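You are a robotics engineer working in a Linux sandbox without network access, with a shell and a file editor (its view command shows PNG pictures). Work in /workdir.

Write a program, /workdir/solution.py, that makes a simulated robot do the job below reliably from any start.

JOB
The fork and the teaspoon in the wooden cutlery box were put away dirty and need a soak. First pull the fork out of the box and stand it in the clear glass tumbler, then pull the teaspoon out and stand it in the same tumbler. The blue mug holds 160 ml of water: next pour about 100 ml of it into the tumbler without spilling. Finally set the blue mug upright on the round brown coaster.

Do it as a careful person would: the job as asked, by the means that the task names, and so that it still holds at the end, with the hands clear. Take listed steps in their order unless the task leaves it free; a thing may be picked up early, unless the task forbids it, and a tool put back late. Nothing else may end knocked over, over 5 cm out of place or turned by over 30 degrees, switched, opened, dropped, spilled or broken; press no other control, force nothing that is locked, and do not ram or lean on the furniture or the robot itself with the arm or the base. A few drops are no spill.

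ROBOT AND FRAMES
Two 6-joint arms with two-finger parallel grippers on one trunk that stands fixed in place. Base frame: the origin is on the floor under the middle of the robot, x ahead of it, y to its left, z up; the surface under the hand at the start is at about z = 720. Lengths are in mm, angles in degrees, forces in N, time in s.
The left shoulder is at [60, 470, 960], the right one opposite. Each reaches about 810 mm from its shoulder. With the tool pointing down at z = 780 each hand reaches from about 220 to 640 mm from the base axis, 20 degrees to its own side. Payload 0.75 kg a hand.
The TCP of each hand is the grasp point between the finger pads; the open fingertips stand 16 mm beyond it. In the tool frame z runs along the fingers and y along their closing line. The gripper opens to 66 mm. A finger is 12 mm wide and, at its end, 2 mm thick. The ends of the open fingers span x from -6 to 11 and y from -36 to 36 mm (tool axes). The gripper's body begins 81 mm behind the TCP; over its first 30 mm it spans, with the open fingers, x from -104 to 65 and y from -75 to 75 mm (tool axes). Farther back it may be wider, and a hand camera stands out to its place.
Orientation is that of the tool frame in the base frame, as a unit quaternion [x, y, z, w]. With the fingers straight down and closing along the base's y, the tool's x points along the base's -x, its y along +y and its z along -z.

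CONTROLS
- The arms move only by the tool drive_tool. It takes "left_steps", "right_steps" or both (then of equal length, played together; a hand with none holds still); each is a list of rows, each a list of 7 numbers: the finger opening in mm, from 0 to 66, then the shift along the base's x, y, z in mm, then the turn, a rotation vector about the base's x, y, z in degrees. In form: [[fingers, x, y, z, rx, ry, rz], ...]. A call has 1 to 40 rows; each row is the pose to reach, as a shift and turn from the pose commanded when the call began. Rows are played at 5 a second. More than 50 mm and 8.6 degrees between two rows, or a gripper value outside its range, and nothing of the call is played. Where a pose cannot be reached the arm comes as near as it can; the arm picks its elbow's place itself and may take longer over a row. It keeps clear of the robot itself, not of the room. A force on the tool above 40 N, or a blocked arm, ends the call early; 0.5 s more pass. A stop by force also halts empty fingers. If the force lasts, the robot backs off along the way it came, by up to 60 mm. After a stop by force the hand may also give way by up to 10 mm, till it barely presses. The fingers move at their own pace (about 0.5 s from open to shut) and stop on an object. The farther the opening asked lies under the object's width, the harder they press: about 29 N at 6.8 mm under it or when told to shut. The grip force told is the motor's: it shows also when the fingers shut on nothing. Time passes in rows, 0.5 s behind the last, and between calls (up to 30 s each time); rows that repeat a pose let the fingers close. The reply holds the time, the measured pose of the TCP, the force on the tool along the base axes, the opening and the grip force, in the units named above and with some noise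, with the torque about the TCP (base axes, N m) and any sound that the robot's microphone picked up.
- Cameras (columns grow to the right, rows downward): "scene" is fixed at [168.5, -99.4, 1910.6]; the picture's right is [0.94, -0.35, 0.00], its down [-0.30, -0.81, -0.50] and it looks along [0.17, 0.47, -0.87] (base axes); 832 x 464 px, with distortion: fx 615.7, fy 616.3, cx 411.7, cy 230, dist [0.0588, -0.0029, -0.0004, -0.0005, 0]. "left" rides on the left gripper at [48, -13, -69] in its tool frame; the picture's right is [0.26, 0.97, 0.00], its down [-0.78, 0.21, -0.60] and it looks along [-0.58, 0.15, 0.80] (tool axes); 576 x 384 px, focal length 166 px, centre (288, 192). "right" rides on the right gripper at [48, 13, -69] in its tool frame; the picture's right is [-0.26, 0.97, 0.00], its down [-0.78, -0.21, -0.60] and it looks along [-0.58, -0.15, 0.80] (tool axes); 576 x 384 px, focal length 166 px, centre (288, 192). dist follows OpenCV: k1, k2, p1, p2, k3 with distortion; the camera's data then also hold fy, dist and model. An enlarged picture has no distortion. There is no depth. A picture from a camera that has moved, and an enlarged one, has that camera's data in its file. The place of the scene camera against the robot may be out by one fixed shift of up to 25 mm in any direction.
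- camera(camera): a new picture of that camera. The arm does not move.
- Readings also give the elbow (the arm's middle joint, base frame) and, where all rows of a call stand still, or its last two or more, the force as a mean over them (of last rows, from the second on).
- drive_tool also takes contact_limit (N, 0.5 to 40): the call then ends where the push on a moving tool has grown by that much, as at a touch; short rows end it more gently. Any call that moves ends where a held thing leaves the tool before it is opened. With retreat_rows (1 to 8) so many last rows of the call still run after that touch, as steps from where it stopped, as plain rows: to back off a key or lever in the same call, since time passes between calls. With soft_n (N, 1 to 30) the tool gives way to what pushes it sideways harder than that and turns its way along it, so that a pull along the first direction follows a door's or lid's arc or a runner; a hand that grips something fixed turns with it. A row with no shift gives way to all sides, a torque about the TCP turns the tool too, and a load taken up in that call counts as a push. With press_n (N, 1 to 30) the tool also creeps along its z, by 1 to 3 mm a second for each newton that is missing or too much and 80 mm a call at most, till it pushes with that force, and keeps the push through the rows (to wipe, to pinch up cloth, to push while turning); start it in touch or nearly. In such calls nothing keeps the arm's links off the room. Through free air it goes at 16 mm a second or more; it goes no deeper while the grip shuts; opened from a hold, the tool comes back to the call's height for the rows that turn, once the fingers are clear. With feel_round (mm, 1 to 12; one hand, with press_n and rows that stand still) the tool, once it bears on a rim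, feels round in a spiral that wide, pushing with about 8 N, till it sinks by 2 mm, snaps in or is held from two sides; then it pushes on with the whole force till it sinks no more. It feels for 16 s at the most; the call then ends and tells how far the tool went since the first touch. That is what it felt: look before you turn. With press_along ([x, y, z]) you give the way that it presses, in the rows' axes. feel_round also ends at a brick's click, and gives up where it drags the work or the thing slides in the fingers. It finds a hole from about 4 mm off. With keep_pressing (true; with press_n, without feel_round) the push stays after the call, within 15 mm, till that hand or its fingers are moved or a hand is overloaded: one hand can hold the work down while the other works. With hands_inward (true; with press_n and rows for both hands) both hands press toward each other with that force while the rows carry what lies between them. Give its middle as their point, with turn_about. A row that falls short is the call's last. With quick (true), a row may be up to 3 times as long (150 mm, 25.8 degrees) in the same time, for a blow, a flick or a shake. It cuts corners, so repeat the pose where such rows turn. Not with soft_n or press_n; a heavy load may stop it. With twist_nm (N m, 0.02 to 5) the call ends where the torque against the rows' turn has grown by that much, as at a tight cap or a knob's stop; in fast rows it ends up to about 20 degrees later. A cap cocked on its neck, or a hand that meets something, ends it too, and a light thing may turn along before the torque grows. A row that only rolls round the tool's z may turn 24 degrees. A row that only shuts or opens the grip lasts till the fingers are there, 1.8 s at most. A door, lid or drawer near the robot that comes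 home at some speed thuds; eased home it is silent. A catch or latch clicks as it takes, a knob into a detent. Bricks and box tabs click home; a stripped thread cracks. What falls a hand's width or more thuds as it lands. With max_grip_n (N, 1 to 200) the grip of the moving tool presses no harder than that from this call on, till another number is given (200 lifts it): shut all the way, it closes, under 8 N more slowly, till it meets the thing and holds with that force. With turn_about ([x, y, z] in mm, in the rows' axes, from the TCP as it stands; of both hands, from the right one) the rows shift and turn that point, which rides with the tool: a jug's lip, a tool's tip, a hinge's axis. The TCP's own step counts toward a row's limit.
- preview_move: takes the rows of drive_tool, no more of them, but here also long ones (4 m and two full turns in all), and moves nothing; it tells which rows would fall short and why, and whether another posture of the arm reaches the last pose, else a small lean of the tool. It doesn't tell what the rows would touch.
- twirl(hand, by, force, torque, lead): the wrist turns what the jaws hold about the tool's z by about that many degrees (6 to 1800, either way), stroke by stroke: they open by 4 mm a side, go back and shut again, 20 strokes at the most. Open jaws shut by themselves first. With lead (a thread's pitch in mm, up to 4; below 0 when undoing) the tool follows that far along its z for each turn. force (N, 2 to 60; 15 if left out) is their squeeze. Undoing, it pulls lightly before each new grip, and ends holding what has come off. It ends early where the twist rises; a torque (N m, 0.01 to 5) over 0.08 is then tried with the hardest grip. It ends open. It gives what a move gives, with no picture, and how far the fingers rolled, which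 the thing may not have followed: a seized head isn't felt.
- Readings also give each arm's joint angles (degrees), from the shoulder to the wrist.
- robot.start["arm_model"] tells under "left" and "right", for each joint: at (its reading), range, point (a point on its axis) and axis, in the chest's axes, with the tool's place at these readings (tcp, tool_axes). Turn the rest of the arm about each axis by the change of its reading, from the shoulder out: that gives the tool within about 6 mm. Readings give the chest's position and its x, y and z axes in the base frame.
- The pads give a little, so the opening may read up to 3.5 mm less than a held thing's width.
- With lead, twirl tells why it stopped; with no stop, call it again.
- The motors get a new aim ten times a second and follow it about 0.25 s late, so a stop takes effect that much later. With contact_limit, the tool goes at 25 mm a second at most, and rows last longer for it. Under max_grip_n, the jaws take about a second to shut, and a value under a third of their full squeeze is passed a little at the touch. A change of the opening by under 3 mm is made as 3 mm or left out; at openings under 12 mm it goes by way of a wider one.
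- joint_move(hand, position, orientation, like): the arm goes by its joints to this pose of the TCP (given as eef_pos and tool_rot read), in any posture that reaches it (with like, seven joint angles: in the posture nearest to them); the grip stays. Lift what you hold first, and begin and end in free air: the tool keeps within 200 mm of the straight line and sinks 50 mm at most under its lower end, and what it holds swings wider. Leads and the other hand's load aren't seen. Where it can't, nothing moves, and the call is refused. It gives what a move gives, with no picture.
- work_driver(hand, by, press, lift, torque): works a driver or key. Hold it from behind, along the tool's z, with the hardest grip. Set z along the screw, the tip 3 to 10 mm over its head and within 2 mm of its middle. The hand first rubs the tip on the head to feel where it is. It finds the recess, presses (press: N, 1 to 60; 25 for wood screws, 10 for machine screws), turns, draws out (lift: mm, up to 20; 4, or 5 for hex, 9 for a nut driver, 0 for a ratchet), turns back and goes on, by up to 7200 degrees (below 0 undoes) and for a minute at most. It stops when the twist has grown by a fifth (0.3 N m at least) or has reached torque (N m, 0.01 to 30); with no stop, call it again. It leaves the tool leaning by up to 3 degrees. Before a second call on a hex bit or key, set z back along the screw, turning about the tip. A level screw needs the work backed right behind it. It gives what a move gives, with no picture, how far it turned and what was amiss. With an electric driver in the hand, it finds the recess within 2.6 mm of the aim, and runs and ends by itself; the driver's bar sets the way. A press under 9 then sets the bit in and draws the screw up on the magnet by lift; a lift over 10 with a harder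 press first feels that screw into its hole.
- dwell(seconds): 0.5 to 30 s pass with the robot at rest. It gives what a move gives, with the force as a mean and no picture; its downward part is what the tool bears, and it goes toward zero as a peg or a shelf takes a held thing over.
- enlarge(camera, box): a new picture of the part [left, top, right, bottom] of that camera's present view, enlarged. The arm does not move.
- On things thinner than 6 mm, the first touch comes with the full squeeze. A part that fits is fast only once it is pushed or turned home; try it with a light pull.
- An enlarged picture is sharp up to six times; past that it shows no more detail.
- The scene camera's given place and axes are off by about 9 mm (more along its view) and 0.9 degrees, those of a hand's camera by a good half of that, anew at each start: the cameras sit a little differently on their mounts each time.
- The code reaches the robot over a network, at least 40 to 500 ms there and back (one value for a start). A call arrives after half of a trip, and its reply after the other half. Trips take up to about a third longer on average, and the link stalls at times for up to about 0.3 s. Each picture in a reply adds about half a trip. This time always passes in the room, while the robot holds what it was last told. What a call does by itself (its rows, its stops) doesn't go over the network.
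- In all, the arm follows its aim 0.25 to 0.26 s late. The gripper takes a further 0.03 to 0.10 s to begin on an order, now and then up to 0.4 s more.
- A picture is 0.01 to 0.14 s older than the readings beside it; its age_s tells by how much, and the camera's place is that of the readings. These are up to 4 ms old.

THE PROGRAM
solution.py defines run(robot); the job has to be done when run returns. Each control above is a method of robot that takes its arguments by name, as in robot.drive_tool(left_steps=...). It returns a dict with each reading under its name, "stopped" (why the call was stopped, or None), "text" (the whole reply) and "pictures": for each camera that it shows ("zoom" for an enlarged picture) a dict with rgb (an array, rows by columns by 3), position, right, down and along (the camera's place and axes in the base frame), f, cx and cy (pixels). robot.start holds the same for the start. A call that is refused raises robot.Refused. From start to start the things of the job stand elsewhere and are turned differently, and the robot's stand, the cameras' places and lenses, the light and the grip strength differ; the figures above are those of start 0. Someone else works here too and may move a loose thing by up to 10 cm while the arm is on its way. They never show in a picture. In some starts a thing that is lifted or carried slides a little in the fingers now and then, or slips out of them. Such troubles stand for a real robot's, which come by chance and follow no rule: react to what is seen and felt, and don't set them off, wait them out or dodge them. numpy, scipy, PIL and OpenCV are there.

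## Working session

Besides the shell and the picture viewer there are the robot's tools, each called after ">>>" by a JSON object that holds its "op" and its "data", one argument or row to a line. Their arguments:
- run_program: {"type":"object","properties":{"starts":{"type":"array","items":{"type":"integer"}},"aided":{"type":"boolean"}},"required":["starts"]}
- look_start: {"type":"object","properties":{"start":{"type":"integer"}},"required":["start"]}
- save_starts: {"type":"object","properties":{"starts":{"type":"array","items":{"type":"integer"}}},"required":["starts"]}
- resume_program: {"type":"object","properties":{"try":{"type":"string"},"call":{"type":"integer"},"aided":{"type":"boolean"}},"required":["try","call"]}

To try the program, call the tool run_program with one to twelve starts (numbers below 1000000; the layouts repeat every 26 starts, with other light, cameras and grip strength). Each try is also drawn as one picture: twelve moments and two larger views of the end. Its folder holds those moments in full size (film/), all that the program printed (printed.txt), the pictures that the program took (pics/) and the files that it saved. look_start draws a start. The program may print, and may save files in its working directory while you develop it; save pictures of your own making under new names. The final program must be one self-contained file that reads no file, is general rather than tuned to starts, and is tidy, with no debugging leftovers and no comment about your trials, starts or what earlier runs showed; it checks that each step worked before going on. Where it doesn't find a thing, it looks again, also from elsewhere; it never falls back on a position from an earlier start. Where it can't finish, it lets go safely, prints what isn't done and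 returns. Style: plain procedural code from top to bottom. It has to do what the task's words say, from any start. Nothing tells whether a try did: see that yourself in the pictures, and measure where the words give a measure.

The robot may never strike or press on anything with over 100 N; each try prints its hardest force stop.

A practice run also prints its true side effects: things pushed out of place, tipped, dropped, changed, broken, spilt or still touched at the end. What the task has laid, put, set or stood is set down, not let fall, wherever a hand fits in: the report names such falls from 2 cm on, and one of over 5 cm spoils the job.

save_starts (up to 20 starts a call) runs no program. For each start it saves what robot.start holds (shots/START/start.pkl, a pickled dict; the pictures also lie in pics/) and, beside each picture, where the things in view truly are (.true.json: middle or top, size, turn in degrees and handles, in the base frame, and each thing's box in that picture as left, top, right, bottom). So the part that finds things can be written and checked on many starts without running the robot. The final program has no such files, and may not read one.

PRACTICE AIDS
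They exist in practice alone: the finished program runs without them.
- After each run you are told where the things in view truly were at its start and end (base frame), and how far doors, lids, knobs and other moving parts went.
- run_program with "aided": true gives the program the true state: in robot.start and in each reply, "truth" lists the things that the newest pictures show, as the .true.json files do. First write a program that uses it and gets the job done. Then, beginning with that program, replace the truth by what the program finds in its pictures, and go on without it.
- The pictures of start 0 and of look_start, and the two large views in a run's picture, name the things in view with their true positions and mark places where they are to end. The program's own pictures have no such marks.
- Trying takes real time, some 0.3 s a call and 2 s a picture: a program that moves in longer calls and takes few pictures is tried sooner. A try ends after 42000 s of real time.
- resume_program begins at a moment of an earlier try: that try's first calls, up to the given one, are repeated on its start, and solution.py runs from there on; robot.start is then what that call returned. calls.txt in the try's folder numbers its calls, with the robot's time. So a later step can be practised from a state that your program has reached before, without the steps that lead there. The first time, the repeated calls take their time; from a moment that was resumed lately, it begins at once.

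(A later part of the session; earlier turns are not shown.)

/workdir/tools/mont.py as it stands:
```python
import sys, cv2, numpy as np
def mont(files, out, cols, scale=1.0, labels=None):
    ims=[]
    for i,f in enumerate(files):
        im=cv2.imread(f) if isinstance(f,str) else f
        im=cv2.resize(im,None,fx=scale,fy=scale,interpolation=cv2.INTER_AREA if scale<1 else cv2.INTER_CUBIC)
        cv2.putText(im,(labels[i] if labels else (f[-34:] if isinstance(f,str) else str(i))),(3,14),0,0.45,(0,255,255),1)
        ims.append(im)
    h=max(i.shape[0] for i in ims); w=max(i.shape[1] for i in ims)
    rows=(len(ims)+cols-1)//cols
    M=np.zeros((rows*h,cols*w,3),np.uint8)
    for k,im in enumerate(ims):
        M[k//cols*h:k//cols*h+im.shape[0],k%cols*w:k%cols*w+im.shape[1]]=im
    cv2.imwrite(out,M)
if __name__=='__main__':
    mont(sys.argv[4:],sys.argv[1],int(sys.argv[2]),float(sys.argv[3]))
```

View /workdir/v/a.png

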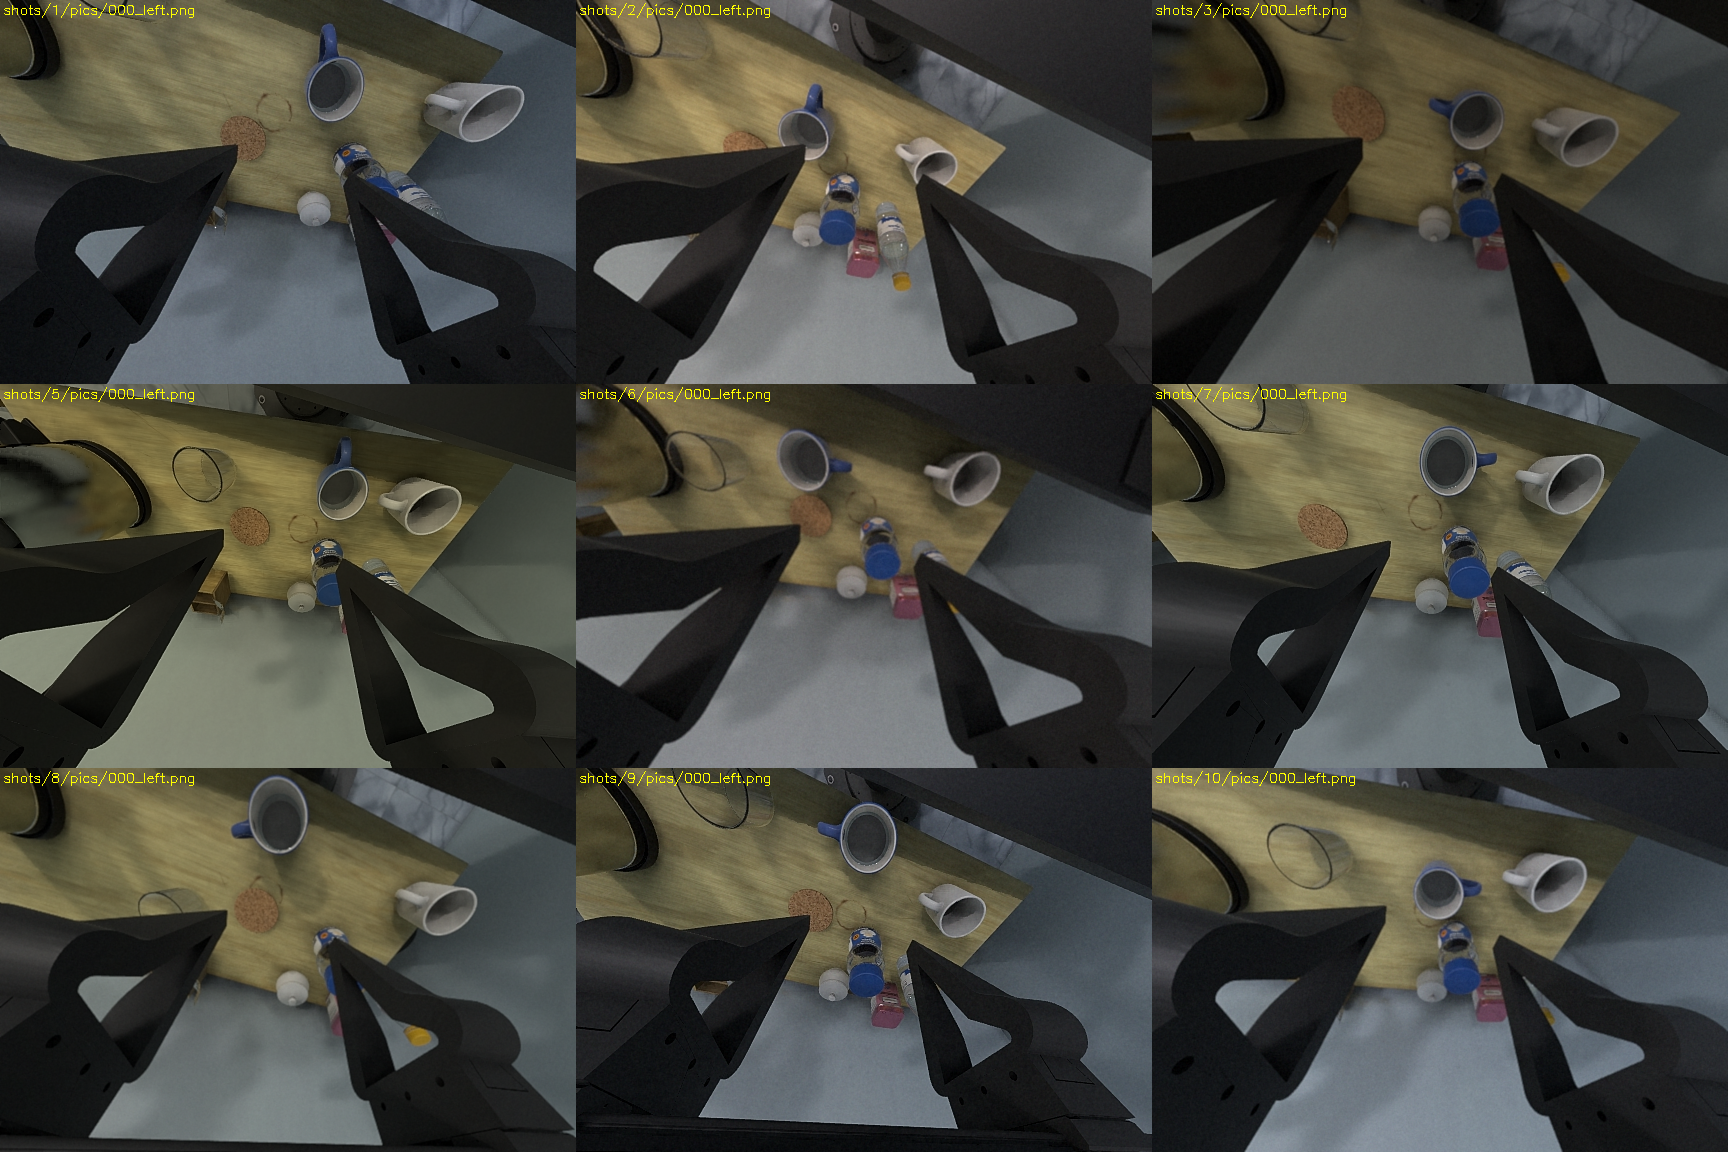

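```bash
cd /workdir; cat > tools/common.py <<'E'
import json,pickle,os
import numpy as np
from scipy.spatial.transform import Rotation as Rot
def load(s):
    d=pickle.load(open(f'/workdir/shots/{s}/start.pkl','rb'))
    t=json.load(open(f'/workdir/shots/{s}/pics/000_scene.true.json'))['things']
    return d,t
def starts():
    return sorted(int(x) for x in os.listdir('/workdir/shots') if os.path.exists(f'/workdir/shots/{x}/start.pkl'))
E
python3 - <<'E'
import sys; sys.path.insert(0,'tools')
from common import *
np.set_printoptions(precision=2,suppress=True,linewidth=200)
for s in starts():
    d,t=load(s)
    o='%2d '%s
    for x in t:
        if x['name']=='mug':
            h=np.array(x['handles'][0])-x['centre']
            o+=' mug(%d,%d) %s h%d '%(x['centre'][0],x['centre'][1],x['size'],np.degrees(np.arctan2(h[1],h[0])))
    print(o)
for s in starts()[:16]:
    d,t=load(s)
    for h in ('left','right'):
        p=d['pictures'][h]; R=Rot.from_quat(d[h+'_tool_rot']).as_matrix()
        print(s,h,R.T@(p['position']-np.array(d[h+'_eef_pos'])),R.T@p['right'],R.T@p['along'],p['f'],p['cx'],p['cy'],p.get('dist'),p['rgb'].shape)
    p=d['pictures']['scene']; print('     scene',p['f'],p['rgb'].shape,p.get('dist'),p.get('model'))
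names=set()
for s in starts():
    d,t=load(s)
    for x in t: names.add((x['name'],str(x.get('size'))))
print(names)
E
```

```text
 0  mug(272,622) [116.0, 78.0, 95.0] h57 
 1  mug(295,115) [116.0, 78.0, 95.0] h-153  mug(282,346) [116.0, 78.0, 95.0] h-90 
 2  mug(330,-91) [116.0, 78.0, 95.0] h180  mug(331,127) [116.0, 78.0, 95.0] h-95 
 3  mug(352,88) [116.0, 78.0, 95.0] h-93  mug(333,268) [116.0, 78.0, 95.0] h-91 
 4  mug(258,-11) [116.0, 78.0, 95.0] h-72  mug(322,156) [116.0, 78.0, 95.0] h-94 
 5  mug(258,127) [116.0, 78.0, 95.0] h-163  mug(267,265) [116.0, 78.0, 95.0] h-84 
 6  mug(280,-48) [116.0, 78.0, 95.0] h100  mug(229,195) [116.0, 78.0, 95.0] h-83 
 7  mug(297,37) [116.0, 78.0, 95.0] h111  mug(283,192) [116.0, 78.0, 95.0] h-85 
 8  mug(276,-6) [116.0, 78.0, 95.0] h-65  mug(315,300) [116.0, 78.0, 95.0] h-95 
 9  mug(242,-25) [116.0, 78.0, 95.0] h-86  mug(301,170) [116.0, 78.0, 95.0] h-94 
10  mug(316,29) [116.0, 78.0, 95.0] h105  mug(269,172) [116.0, 78.0, 95.0] h-83 
11  mug(252,-29) [116.0, 78.0, 95.0] h-124  mug(275,159) [116.0, 78.0, 95.0] h-96 
12  mug(268,-56) [116.0, 78.0, 95.0] h-98  mug(301,148) [116.0, 78.0, 95.0] h-92 
14  mug(243,78) [116.0, 78.0, 95.0] h-111  mug(274,239) [116.0, 78.0, 95.0] h-87 
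15  mug(250,-77) [116.0, 78.0, 95.0] h-96  mug(257,130) [116.0, 78.0, 95.0] h-84 
16  mug(278,25) [116.0, 78.0, 95.0] h20  mug(275,186) [116.0, 78.0, 95.0] h-87 
17  mug(283,47) [116.0, 78.0, 95.0] h-177  mug(301,242) [116.0, 78.0, 95.0] h-92 
18  mug(309,-33) [116.0, 78.0, 95.0] h-19  mug(294,174) [116.0, 78.0, 95.0] h-93 
19  mug(248,-57) [116.0, 78.0, 95.0] h-14  mug(303,163) [116.0, 78.0, 95.0] h-95 
20  mug(277,-26) [116.0, 78.0, 95.0] h-73  mug(308,242) [116.0, 78.0, 95.0] h-92 
21  mug(257,60) [116.0, 78.0, 95.0] h111  mug(251,199) [116.0, 78.0, 95.0] h-84 
22  mug(281,18) [116.0, 78.0, 95.0] h-78  mug(311,178) [116.0, 78.0, 95.0] h-88 
24  mug(269,114) [116.0, 78.0, 95.0] h-85  mug(313,253) [116.0, 78.0, 95.0] h-90 
25  mug(314,-74) [116.0, 78.0, 95.0] h104  mug(256,239) [116.0, 78.0, 95.0] h-86 
26  mug(272,622) [116.0, 78.0, 95.0] h57 
27  mug(295,115) [116.0, 78.0, 95.0] h-153  mug(282,346) [116.0, 78.0, 95.0] h-90 
28  mug(330,-91) [116.0, 78.0, 95.0] h180 
29  mug(352,88) [116.0, 78.0, 95.0] h-93  mug(333,268) [116.0, 78.0, 95.0] h-91 
30  mug(258,-11) [116.0, 78.0, 95.0] h-72  mug(322,156) [116.0, 78.0, 95.0] h-94 
31  mug(258,127) [116.0, 78.0, 95.0] h-163  mug(267,265) [116.0, 78.0, 95.0] h-84 
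32  mug(280,-48) [116.0, 78.0, 95.0] h100  mug(229,195) [116.0, 78.0, 95.0] h-83 
33  mug(297,37) [116.0, 78.0, 95.0] h111  mug(283,192) [116.0, 78.0, 95.0] h-85 
34  mug(276,-6) [116.0, 78.0, 95.0] h-65  mug(315,300) [116.0, 78.0, 95.0] h-95 
35  mug(242,-25) [116.0, 78.0, 95.0] h-86  mug(301,170) [116.0, 78.0, 95.0] h-94 
36  mug(316,29) [116.0, 78.0, 95.0] h105  mug(269,172) [116.0, 78.0, 95.0] h-83 
37  mug(252,-29) [116.0, 78.0, 95.0] h-124  mug(275,159) [116.0, 78.0, 95.0] h-96 
38  mug(268,-56) [116.0, 78.0, 95.0] h-98  mug(301,148) [116.0, 78.0, 95.0] h-92 
0 left [ 47.59 -13.01 -70.62] [ 0.26  0.97 -0.  ] [-0.58  0.15  0.8 ] 165.8 288.0 192.0 None (384, 576, 3)
0 right [ 48.29  13.3  -69.02] [-0.26  0.97  0.  ] [-0.58 -0.15  0.8 ] 165.8 288.0 192.0 None (384, 576, 3)
     scene 615.7 (464, 832, 3) [ 0.06 -0.   -0.   -0.    0.  ] radial
1 left [ 47.47 -12.65 -70.58] [ 0.25  0.97 -0.  ] [-0.58  0.15  0.8 ] 165.8 288.0 192.0 None (384, 576, 3)
1 right [ 48.76  12.68 -68.69] [-0.26  0.97 -0.  ] [-0.58 -0.15  0.8 ] 165.8 288.0 192.0 None (384, 576, 3)
     scene 615.7 (464, 832, 3) [ 0.06 -0.   -0.   -0.    0.  ] radial
2 left [ 47.4  -13.01 -70.31] [ 0.26  0.97 -0.  ] [-0.58  0.15  0.8 ] 165.8 288.0 192.0 None (384, 576, 3)
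2 right [ 48.63  13.12 -68.87] [-0.26  0.97 -0.  ] [-0.58 -0.15  0.8 ] 165.8 288.0 192.0 None (384, 576, 3)
     scene 615.7 (464, 832, 3) [ 0.06 -0.   -0.   -0.    0.  ] radial
3 left [ 47.57 -12.51 -70.6 ] [0.26 0.97 0.  ] [-0.58  0.15  0.8 ] 165.8 288.0 192.0 None (384, 576, 3)
3 right [ 48.4   13.08 -68.8 ] [-0.26  0.97 -0.  ] [-0.58 -0.15  0.8 ] 165.8 288.0 192.0 None (384, 576, 3)
     scene 481.9 (464, 832, 3) [ 0.06 -0.   -0.   -0.    0.  ] radial
4 left [ 47.57 -13.1  -70.72] [ 0.26  0.97 -0.  ] [-0.58  0.15  0.8 ] 165.8 288.0 192.0 None (384, 576, 3)
4 right [ 48.77  12.78 -68.99] [-0.26  0.97 -0.  ] [-0.58 -0.15  0.8 ] 165.8 288.0 192.0 None (384, 576, 3)
     scene 615.7 (464, 832, 3) [ 0.06 -0.   -0.   -0.    0.  ] radial
5 left [ 47.64 -12.79 -70.45] [ 0.26  0.97 -0.  ] [-0.58  0.15  0.8 ] 165.8 288.0 192.0 None (384, 576, 3)
5 right [ 47.92  13.34 -69.02] [-0.26  0.97  0.  ] [-0.57 -0.15  0.8 ] 165.8 288.0 192.0 None (384, 576, 3)
     scene 615.7 (464, 832, 3) [ 0.06 -0.   -0.   -0.    0.  ] radial
6 left [ 47.56 -12.91 -70.41] [ 0.26  0.97 -0.  ] [-0.58  0.15  0.8 ] 165.8 288.0 192.0 None (384, 576, 3)
6 right [ 49.22  13.13 -68.07] [-0.26  0.97 -0.  ] [-0.58 -0.15  0.8 ] 165.8 288.0 192.0 None (384, 576, 3)
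     scene 441.2 (464, 832, 3) [ 0.06 -0.   -0.   -0.    0.  ] radial
7 left [ 47.34 -12.95 -70.38] [ 0.26  0.97 -0.  ] [-0.58  0.15  0.8 ] 165.8 288.0 192.0 None (384, 576, 3)
7 right [ 48.25  13.29 -68.8 ] [-0.26  0.97  0.  ] [-0.58 -0.15  0.8 ] 165.8 288.0 192.0 None (384, 576, 3)
     scene 615.7 (464, 832, 3) [ 0.06 -0.   -0.   -0.    0.  ] radial
8 left [ 47.61 -12.86 -70.84] [0.26 0.97 0.  ] [-0.58  0.15  0.8 ] 165.8 288.0 192.0 None (384, 576, 3)
8 right [ 48.65  12.95 -68.72] [-0.25  0.97 -0.  ] [-0.58 -0.15  0.8 ] 165.8 288.0 192.0 None (384, 576, 3)
     scene 519.7 (464, 832, 3) [ 0.06 -0.   -0.   -0.    0.  ] radial
9 left [ 47.5  -12.85 -70.37] [ 0.26  0.97 -0.  ] [-0.58  0.15  0.8 ] 165.8 288.0 192.0 None (384, 576, 3)
9 right [ 48.22  13.06 -69.14] [-0.26  0.97 -0.  ] [-0.58 -0.15  0.8 ] 165.8 288.0 192.0 None (384, 576, 3)
     scene 615.7 (464, 832, 3) [ 0.06 -0.   -0.   -0.    0.  ] radial
10 left [ 47.62 -12.61 -70.7 ] [0.26 0.97 0.  ] [-0.58  0.15  0.8 ] 165.8 288.0 192.0 None (384, 576, 3)
10 right [ 48.39  13.16 -68.75] [-0.26  0.97  0.  ] [-0.58 -0.15  0.8 ] 165.8 288.0 192.0 None (384, 576, 3)
     scene 441.8 (464, 832, 3) [ 0.06 -0.   -0.   -0.    0.  ] radial
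11 left [ 47.85 -12.82 -70.58] [ 0.25  0.97 -0.  ] [-0.58  0.15  0.8 ] 165.8 288.0 192.0 None (384, 576, 3)
11 right [ 47.23  12.62 -67.5 ] [-0.26  0.97  0.  ] [-0.58 -0.15  0.8 ] 165.8 288.0 192.0 None (384, 576, 3)
     scene 437.0 (464, 832, 3) [ 0.06 -0.   -0.   -0.    0.  ] radial
12 left [ 47.74 -13.1  -70.71] [0.26 0.97 0.  ] [-0.58  0.15  0.8 ] 165.8 288.0 192.0 None (384, 576, 3)
12 right [ 48.49  13.1  -68.91] [-0.26  0.97  0.  ] [-0.58 -0.15  0.8 ] 165.8 288.0 192.0 None (384, 576, 3)
     scene 615.7 (464, 832, 3) [ 0.06 -0.   -0.   -0.    0.  ] radial
14 left [ 47.47 -13.15 -70.89] [0.25 0.97 0.  ] [-0.58  0.15  0.8 ] 165.8 288.0 192.0 None (384, 576, 3)
14 right [ 48.35  13.15 -68.92] [-0.26  0.97  0.  ] [-0.58 -0.15  0.8 ] 165.8 288.0 192.0 None (384, 576, 3)
     scene 463.5 (464, 832, 3) [ 0.06 -0.   -0.   -0.    0.  ] radial
15 left [ 47.64 -12.96 -70.64] [ 0.26  0.97 -0.  ] [-0.58  0.15  0.8 ] 165.8 288.0 192.0 None (384, 576, 3)
15 right [ 48.59  13.3  -68.81] [-0.26  0.97 -0.  ] [-0.58 -0.15  0.8 ] 165.8 288.0 192.0 None (384, 576, 3)
     scene 430.7 (464, 832, 3) [ 0.06 -0.   -0.   -0.    0.  ] radial
16 left [ 47.44 -12.95 -70.38] [ 0.26  0.97 -0.  ] [-0.58  0.16  0.8 ] 165.8 288.0 192.0 None (384, 576, 3)
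16 right [ 48.46  13.24 -68.83] [-0.26  0.97 -0.  ] [-0.58 -0.15  0.8 ] 165.8 288.0 192.0 None (384, 576, 3)
     scene 392.0 (464, 832, 3) [ 0.06 -0.   -0.   -0.    0.  ] radial
{('kettle', '[227.0, 163.0, 197.0]'), ('kettle switch', 'None'), ('purple brochure page', 'None'), ('tea tin', '[74.0, 74.0, 113.0]'), ('kettle lid', 'None'), ('kettle base', '[176.0, 176.0, 21.0]'), ('water bottle', '[64.0, 64.0, 213.0]'), ('fork', '[195.0, 25.0, 22.0]'), ('mug', '[116.0, 78.0, 95.0]'), ('sugar bowl', '[89.0, 89.0, 65.0]'), ('coaster', '[100.0, 100.0, 6.0]'), ('lid', '[82.0, 82.0, 18.0]'), ('large picture frame', '[325.0, 236.0, 15.0]'), ('silver pickup picture', 'None'), ('sugar bowl lid', '[78.0, 78.0, 36.0]'), ('teaspoon', '[140.0, 29.0, 14.0]'), ('cutlery box', '[84.0, 100.0, 95.0]'), ('coffee jar', '[80.0, 80.0, 163.0]'), ('grey frame glass', '[297.0, 209.0, 2.0]'), ('lid', '[32.0, 32.0, 13.0]'), ('black pickup picture', 'None'), ('tumbler', '[80.0, 78.0, 92.0]'), ('lid', '[66.0, 65.0, 26.0]'), ('spotted backing board', '[297.0, 208.0, 2.0]')}
```

>>> {"op": "look_start", "data": {
  "start": 9
}}

```text
time_s: 0.0
left_eef_pos: [289.8, -3.1, 1016.7]
left_tool_rot: [0.001, 1.0, 0.006, -0.003]
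left_force: [1.2, 0.7, 1.2]
left_ft_torque: [-0.05, -0.03, -0.02]
left_grip_width: 65.9
left_finger_force: 0.0
left_joint angles: [64.1, 38.9, 0.0, 39.4, 0.0, 102.4, 63.9]
left_elbow: [162.9, 259.0, 1156.1]
right_eef_pos: [336.9, -319.0, 1149.4]
right_tool_rot: [0.0, 1.0, -0.001, -0.003]
right_force: [-0.3, 0.9, 0.2]
right_ft_torque: [-0.04, -0.01, 0.01]
right_grip_width: 65.9
right_finger_force: 0.0
right_joint angles: [28.5, -5.8, 0.0, 79.4, 0.2, 106.9, 28.5]
right_elbow: [86.1, -456.2, 1264.0]
chest position: [0.2, 0.1, 960.1]
chest axes: [[1.0, 0.0, 0.0], [0.0, 1.0, 0.0], [0.0, 0.0, 1.0]]
pictures: runs/003_start9/pics/000_scene.png, runs/003_start9/pics/000_right.png, runs/003_start9/pics/000_left.png
```

```bash
cd /workdir; cat > solution.py <<'E'
import numpy as np, pickle, os, sys, time
def run(robot):
    print(os.getcwd(), os.listdir('.'), os.path.exists('/workdir/tools'), sys.version)
    print([m for m in dir(robot)])
    s=robot.start
    print(s['truth'])
    t=time.time()
    r=robot.drive_tool(right_steps=[[66,0,0,10*i,0,0,0] for i in range(1,4)])
    print(time.time()-t, r['text'], r.keys(), r['pictures'].keys())
    t=time.time()
    r=robot.camera(camera='scene')
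    print(time.time()-t, r['text'], r.keys(), r['pictures'].keys())
    T={x['name']:x for x in s['truth']['things']} if isinstance(s['truth'],dict) and 'things' in s['truth'] else None
    p=s['pictures']['scene']
    def proj(X):
        d=np.array(X)-p['position']; return p['cx']+p['f']*d@p['right']/(d@p['along']), p['cy']+p['f']*d@p['down']/(d@p['along'])
    for X,h in (([590,-262,800],50),([241,-202,766],40),([242,-25,780],45)):
        u,v=proj(X)
        t=time.time()
        r=robot.enlarge(camera='scene',box=[int(u-h*1.5),int(v-h),int(u+h*1.5),int(v+h)])
        z=r['pictures']['zoom']
        print(time.time()-t, r['text'],{k:(v if k!='rgb' else v.shape) for k,v in z.items()})
    r=robot.enlarge(camera='left',box=[200,100,360,200]); z=r['pictures']['zoom']
    print(r['text'],{k:(v if k!='rgb' else v.shape) for k,v in z.items()})
    r=robot.enlarge(camera='left',box=[230,20,350,140]); z=r['pictures']['zoom']
    print(r['text'],{k:(v if k!='rgb' else v.shape) for k,v in z.items()})
    r=robot.preview_move(right_steps=[[66,300,100,-200,0,-30,0]])
    print(r)
    r=robot.dwell(seconds=0.5)
    print(r)
E
```

```text
(no output)
```

>>> {"op": "run_program", "data": {
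  "starts": [9],
  "aided": true
}}

```text
start 9: the program ran to its end; ended at 4 s after 9 calls; force stops 0; side effects: none; picture: runs/004_start9/film.png
truly, at the start (base frame, mm): fork middle [569.0, -257.0, 804.0], turned 86.0 degrees; tumbler middle [241.0, -202.0, 766.0], turned 38.0 degrees; teaspoon middle [615.0, -274.0, 784.0], turned -95.0 degrees; mug middle [242.0, -25.0, 767.0], turned -87.0 degrees; coaster middle [405.0, -92.0, 723.0], turned 108.0 degrees; lid middle [443.0, 48.0, 873.0], turned -84.0 degrees; kettle lid middle [325.0, -455.0, 935.0], turned to -0.0 degrees (shut 0.0, open 82.0); coffee jar middle [443.0, 48.0, 801.0], turned -84.0 degrees; mug middle [301.0, 170.0, 767.0], turned -94.0 degrees; water bottle middle [482.0, 186.0, 826.0], turned -94.0 degrees; kettle middle [301.0, -466.0, 835.0], turned -154.0 degrees; sugar bowl lid middle [585.0, -1.0, 796.0], turned -74.0 degrees; sugar bowl middle [585.0, -1.0, 752.0], turned -74.0 degrees; lid middle [606.0, 158.0, 827.0], turned -89.0 degrees; tea tin middle [606.0, 158.0, 776.0], turned -89.0 degrees; kettle base middle [328.0, -453.0, 730.0], turned -94.0 degrees
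truly, at the end (base frame, mm): fork middle [569.0, -257.0, 804.0], turned 86.0 degrees; tumbler middle [241.0, -202.0, 766.0], turned 38.0 degrees; teaspoon middle [615.0, -274.0, 784.0], turned -95.0 degrees; mug middle [242.0, -25.0, 767.0], turned -87.0 degrees; coaster middle [405.0, -92.0, 723.0], turned 108.0 degrees; lid middle [443.0, 48.0, 873.0], turned -84.0 degrees; coffee jar middle [443.0, 48.0, 801.0], turned -84.0 degrees; kettle lid middle [325.0, -455.0, 935.0], turned to -0.0 degrees (shut 0.0, open 82.0); lid middle [482.0, 186.0, 930.0], turned -94.0 degrees; mug middle [301.0, 170.0, 767.0], turned -94.0 degrees; water bottle middle [482.0, 186.0, 826.0], turned -94.0 degrees; sugar bowl lid middle [585.0, -1.0, 796.0], turned -74.0 degrees; sugar bowl middle [585.0, -1.0, 752.0], turned -74.0 degrees; lid middle [606.0, 158.0, 827.0], turned -89.0 degrees; kettle middle [301.0, -466.0, 835.0], turned -154.0 degrees; tea tin middle [606.0, 158.0, 776.0], turned -89.0 degrees
truly, parts that move: kettle lid turns from 0 (shut) to 82 (open) degrees: -0 at the start, -0 to -0 on the way, -0 at the end
 1263.7], 'chest position': [0.2, 0.1, 960.1], 'chest axes': [[1.0, 0.0, 0.0], [0.0, 1.0, 0.0], [0.0, 0.0, 1.0]], 'truth': [{'name': 'fork', 'centre': [569.0, -257.0, 804.0], 'size': [195.0, 25.0, 22.0], 'yaw': 86.0, 'tilt': 48, 'foot_top_z': [724.0, 884.0], 'handles': [[568.0, -272.0, 781.0]]}, {'name': 'tumbler', 'centre': [241.0, -202.0, 766.0], 'size': [80.0, 78.0, 92.0], 'yaw': 38.0, 'tilt': 0, 'foot_top_z': [720.0, 812.0]}, {'name': 'teaspoon', 'centre': [615.0, -274.0, 784.0], 'size': [140.0, 29.0, 14.0], 'yaw': -95.0, 'tilt': 58, 'foot_top_z': [721.0, 847.0], 'handles': [[616.0, -263.0, 800.0]]}, {'name': 'mug', 'centre': [242.0, -25.0, 767.0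], 'size': [116.0, 78.0, 95.0], 'yaw': -87.0, 'tilt': 0, 'foot_top_z': [720.0, 815.0], 'handles': [[245.0, -79.0, 775.0]]}, {'name': 'coaster', 'centre': [405.0, -92.0, 723.0], 'size': [100.0, 100.0, 6.0], 'yaw': 108.0, 'tilt': 0, 'foot_top_z': [720.0, 726.0]}, {'name': 'lid', 'centre': [443.0, 48.0, 873.0], 'size': [66.0, 65.0, 26.0], 'yaw': -84.0, 'tilt': 0, 'foot_top_z': [860.0, 886.0]}, {'name': 'coffee jar', 'centre': [443.0, 48.0, 801.0], 'size': [80.0, 80.0, 163.0], 'yaw': -84.0, 'tilt': 0, 'foot_top_z': [720.0, 883.0]}, {'name': 'kettle lid', 'centre': [325.0, -455.0, 935.0], 'handles': [[339.0, -448.0, 958.0]], 'moves': 'turns', 'axis': [0.44, -0.9, 0.0], 'pivot': [272.0, -481.0, 935.0], 'now': -0.0, 'shut_open': [0.0, 82.0]}, {'name': 'mug', 'centre': [301.0, 170.0, 767.0], 'size': [116.0, 78.0, 95.0], 'yaw': -94.0, 'tilt': 0, 'foot_top_z': [720.0, 815.0], 'handles': [[297.0, 117.0, 775.0]]}, {'name': 'water bottle', 'centre': [482.0, 186.0, 826.0], 'size': [64.0, 64.0, 213.0], 'yaw': -94.0, 'tilt': 0, 'foot_top_z': [720.0, 933.0]}, {'name': 'sugar bowl lid', 'centre': [585.0, -1.0, 796.0], 'size': [78.0, 78.0, 36.0], 'yaw': -74.0, 'tilt': 0, 'foot_top_z': [778.0, 814.0], 'handles': [[585.0, -1.0, 810.0]]}, {'name': 'sugar bowl', 'centre': [585.0, -1.0, 752.0], 'size': [89.0, 89.0, 65.0], 'yaw': -74.0, 'tilt': 0, 'foot_top_z': [720.0, 785.0]}, {'name': 'lid', 'centre': [606.0, 158.0, 827.0], 'size': [82.0, 82.0, 18.0], 'yaw': -89.0, 'tilt': 0, 'foot_top_z': [818.0, 836.0]}, {'name': 'kettle', 'centre': [301.0, -466.0, 835.0], 'size': [227.0, 163.0, 197.0], 'yaw': -154.0, 'tilt': 0, 'foot_top_z': [737.0, 934.0], 'handles': [[216.0, -508.0, 854.0]]}, {'name': 'tea tin', 'centre': [606.0, 158.0, 776.0], 'size': [74.0, 74.0, 113.0], 'yaw': -89.0, 'tilt': 0, 'foot_top_z':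 [720.0, 833.0]}], 'pictures': {}}
```

```bash
cd /workdir/runs/004_start9; ls . pics film; cat calls.txt; cut -c1-700 printed.txt | grep -v '^left_\|^chest' | head -120
```

```text
.:
calls.txt
film
film.png
pics
printed.txt
solution.py

film:
00_0s.png
01_0s.png
02_0s.png
03_1s.png
04_1s.png
05_1s.png
06_1s.png
07_1s.png
08_1s.png
09_4s.png
10_4s.png
11_4s.png

pics:
000_left.json
000_left.png
000_right.json
000_right.png
000_scene.json
000_scene.png
002_scene.json
002_scene.png
003_zoom.json
003_zoom.png
004_zoom.json
004_zoom.png
005_zoom.json
005_zoom.png
006_zoom.json
006_zoom.png
007_zoom.json
007_zoom.png
1 1.2 s drive_tool
2 1.3 s camera
3 1.6 s enlarge
4 1.8 s enlarge
5 2.0 s enlarge
6 2.2 s enlarge
7 2.4 s enlarge
8 2.6 s preview_move
9 3.7 s dwell
/workdir/runs/004_start9 ['.link', 'solution.py', 'printed.txt', 'pics'] True 3.13.15 (main, Aug  5 2026, 12:25:43) [GCC 15.3.0]
['Refused', '__class__', '__copy__', '__deepcopy__', '__delattr__', '__dict__', '__dir__', '__doc__', '__eq__', '__firstlineno__', '__format__', '__ge__', '__getattr__', '__getattribute__', '__getstate__', '__gt__', '__hash__', '__init__', '__init_subclass__', '__le__', '__lt__', '__module__', '__ne__', '__new__', '__reduce__', '__reduce_ex__', '__repr__', '__setattr__', '__sizeof__', '__static_attributes__', '__str__', '__subclasshook__', '__weakref__', '_answer', '_n', 'start']
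[{'name': 'fork', 'centre': [569.0, -257.0, 804.0], 'size': [195.0, 25.0, 22.0], 'yaw': 86.0, 'tilt': 48, 'foot_top_z': [724.0, 884.0], 'handles': [[568.0, -272.0, 781.0]]}, {'name': 'tumbler', 'centre': [241.0, -202.0, 766.0], 'size': [80.0, 78.0, 92.0], 'yaw': 38.0, 'tilt': 0, 'foot_top_z': [720.0, 812.0]}, {'name': 'teaspoon', 'centre': [615.0, -274.0, 784.0], 'size': [140.0, 29.0, 14.0], 'yaw': -95.0, 'tilt': 58, 'foot_top_z': [721.0, 847.0], 'handles': [[616.0, -263.0, 800.0]]}, {'name': 'mug', 'centre': [242.0, -25.0, 767.0], 'size': [116.0, 78.0, 95.0], 'yaw': -87.0, 'tilt': 0, 'foot_top_z': [720.0, 815.0], 'handles': [[245.0, -79.0, 775.0]]}, {'name': 'coaster', 'centre': [405.0, -92
1.2663452625274658 time_s: 1.2
right_eef_pos: [335.4, -319.9, 1180.1]
right_tool_rot: [0.0, 1.0, 0.001, 0.0]
right_force: [-10.8, -4.8, -12.1]
right_ft_torque: [0.18, -0.32, -0.02]
right_grip_width: 65.9
right_finger_force: 0.1
right_joint angles: [28.5, -4.3, 0.0, 71.5, 0.2, 112.8, 28.5]
right_elbow: [93.1, -452.0, 1263.7]
right joints allow a turn about the tool's z of: [140.0, -200.0]
0.6786758899688721 taken dict_keys(['stopped', 'text', 'taken', 'truth', 'pictures']) dict_keys(['scene'])
0.6222434043884277 4.63 times; it has an f, cx and cy of its own {'position': array([ 276.3, -188.6, 1721.2]), 'right': array([ 0.9448, -0.3276,  0.    ]), 'down': array([-0.3271, -0.9433, -0.0573]), 'along': array([ 0.0188,  0.0541, -0.9984]), 'f': 2848.1, 'cx': -562.0, 'cy': 175.1, 'age_s': 0.078, 'rgb': (461, 832, 3)}
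0.5658354759216309 5.78 times; it has an f, cx and cy of its own {'position': array([ 276.3, -188.6, 1721.2]), 'right': array([ 0.9448, -0.3276,  0.    ]), 'down': array([-0.3271, -0.9433, -0.0573]), 'along': array([ 0.0188,  0.0541, -0.9984]), 'f': 3555.8, 'cx': 529.5, 'cy': -63.6, 'age_s': 0.088, 'rgb': (461, 832, 3)}
0.5833947658538818 5.13 times; it has an f, cx and cy of its own {'position': array([ 276.3, -188.6, 1721.2]), 'right': array([ 0.9448, -0.3276,  0.    ]), 'down': array([-0.3271, -0.9433, -0.0573]), 'along': array([ 0.0188,  0.0541, -0.9984]), 'f': 3161.4, 'cx': 703.4, 'cy': 527.2, 'age_s': 0.098, 'rgb': (461, 832, 3)}
3.60 times; it has an f, cx and cy of its own {'position': array([ 242.6,  -16.5, 1087.5]), 'right': array([-0.2546,  0.9669,  0.0142]), 'down': array([0.7795, 0.1965, 0.5948]), 'along': array([ 0.5723,  0.1626, -0.8038]), 'f': 596.8, 'cx': 316.8, 'cy': 343.2, 'age_s': 0.095, 'rgb': (384, 576, 3)}
3.20 times; it has an f, cx and cy of its own {'position': array([ 242.6,  -16.5, 1087.5]), 'right': array([-0.2546,  0.9669,  0.0142]), 'down': array([0.7795, 0.1965, 0.5948]), 'along': array([ 0.5723,  0.1626, -0.8038]), 'f': 530.5, 'cx': 281.6, 'cy': 550.4, 'age_s': 0.065, 'rgb': (384, 576, 3)}
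{'stopped': None, 'text': 'every row is in reach', 'every row is in reach': '', 'truth': [{'name': 'fork', 'centre': [569.0, -257.0, 804.0], 'size': [195.0, 25.0, 22.0], 'yaw': 86.0, 'tilt': 48, 'foot_top_z': [724.0, 884.0], 'handles': [[568.0, -272.0, 781.0]]}, {'name': 'tumbler', 'centre': [241.0, -202.0, 766.0], 'size': [80.0, 78.0, 92.0], 'yaw': 38.0, 'tilt': 0, 'foot_top_z': [720.0, 812.0]}, {'name': 'teaspoon', 'centre': [615.0, -274.0, 784.0], 'size': [140.0, 29.0, 14.0], 'yaw': -95.0, 'tilt': 58, 'foot_top_z': [721.0, 847.0], 'handles': [[616.0, -263.0, 800.0]]}, {'name': 'mug', 'centre': [242.0, -25.0, 767.0], 'size': [116.0, 78.0, 95.0], 'yaw': -87.0, 'tilt': 0, 'foot_top_z': [720.
{'stopped': None, 'text': 'time_s: 3.7\nleft_eef_pos: [289.7, -2.8, 1017.0]\nleft_tool_rot: [0.001, 1.0, 0.007, -0.004]\nleft_force: [-0.6, 1.6, -1.2]\nleft_mean force: [-0.74, 1.51, -0.37]\nleft_ft_torque: [-0.04, -0.04, -0.04]\nleft_grip_width: 65.9\nleft_finger_force: 0.1\nleft_joint angles: [64.1, 38.9, 0.0, 39.4, 0.0, 102.5, 63.9]\nleft_elbow: [162.9, 259.0, 1156.1]\nright_eef_pos: [335.4, -319.9, 1180.8]\nright_tool_rot: [0.0, 1.0, 0.001, 0.0]\nright_force: [-10.9, -5.7, -11.5]\nright_mean force: [-11.08, -5.32, -12.75]\nright_ft_torque: [0.2, -0.35, 0.0]\nright_grip_width: 65.9\nright_finger_force: 0.1\nright_joint angles: [28.5, -4.2, 0.0, 71.3, 0.2, 113.0, 28.5]\nright_elbow: [93.1,
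```

```bash
cd /workdir/runs/004_start9; python3 ../../tools/mont.py ../../v/a.png 2 1 pics/003_zoom.png pics/004_zoom.png pics/005_zoom.png pics/006_zoom.png pics/007_zoom.png film/11_4s.png; grep -n "drive\|dict_keys" printed.txt | cut -c1-900
```

```text
23:chest axes: [[1.0, 0.0, 0.0], [0.0, 1.0, 0.0], [0.0, 0.0, 1.0]] dict_keys(['stopped', 'text', 'time_s', 'left_eef_pos', 'left_tool_rot', 'left_force', 'left_ft_torque', 'left_grip_width', 'left_finger_force', 'left_joint angles', 'left_elbow', 'right_eef_pos', 'right_tool_rot', 'right_force', 'right_ft_torque', 'right_grip_width', 'right_finger_force', 'right_joint angles', 'right_elbow', "right joints allow a turn about the tool's z of", 'chest position', 'chest axes', 'truth', 'pictures']) dict_keys([])
24:0.6786758899688721 taken dict_keys(['stopped', 'text', 'taken', 'truth', 'pictures']) dict_keys(['scene'])
```

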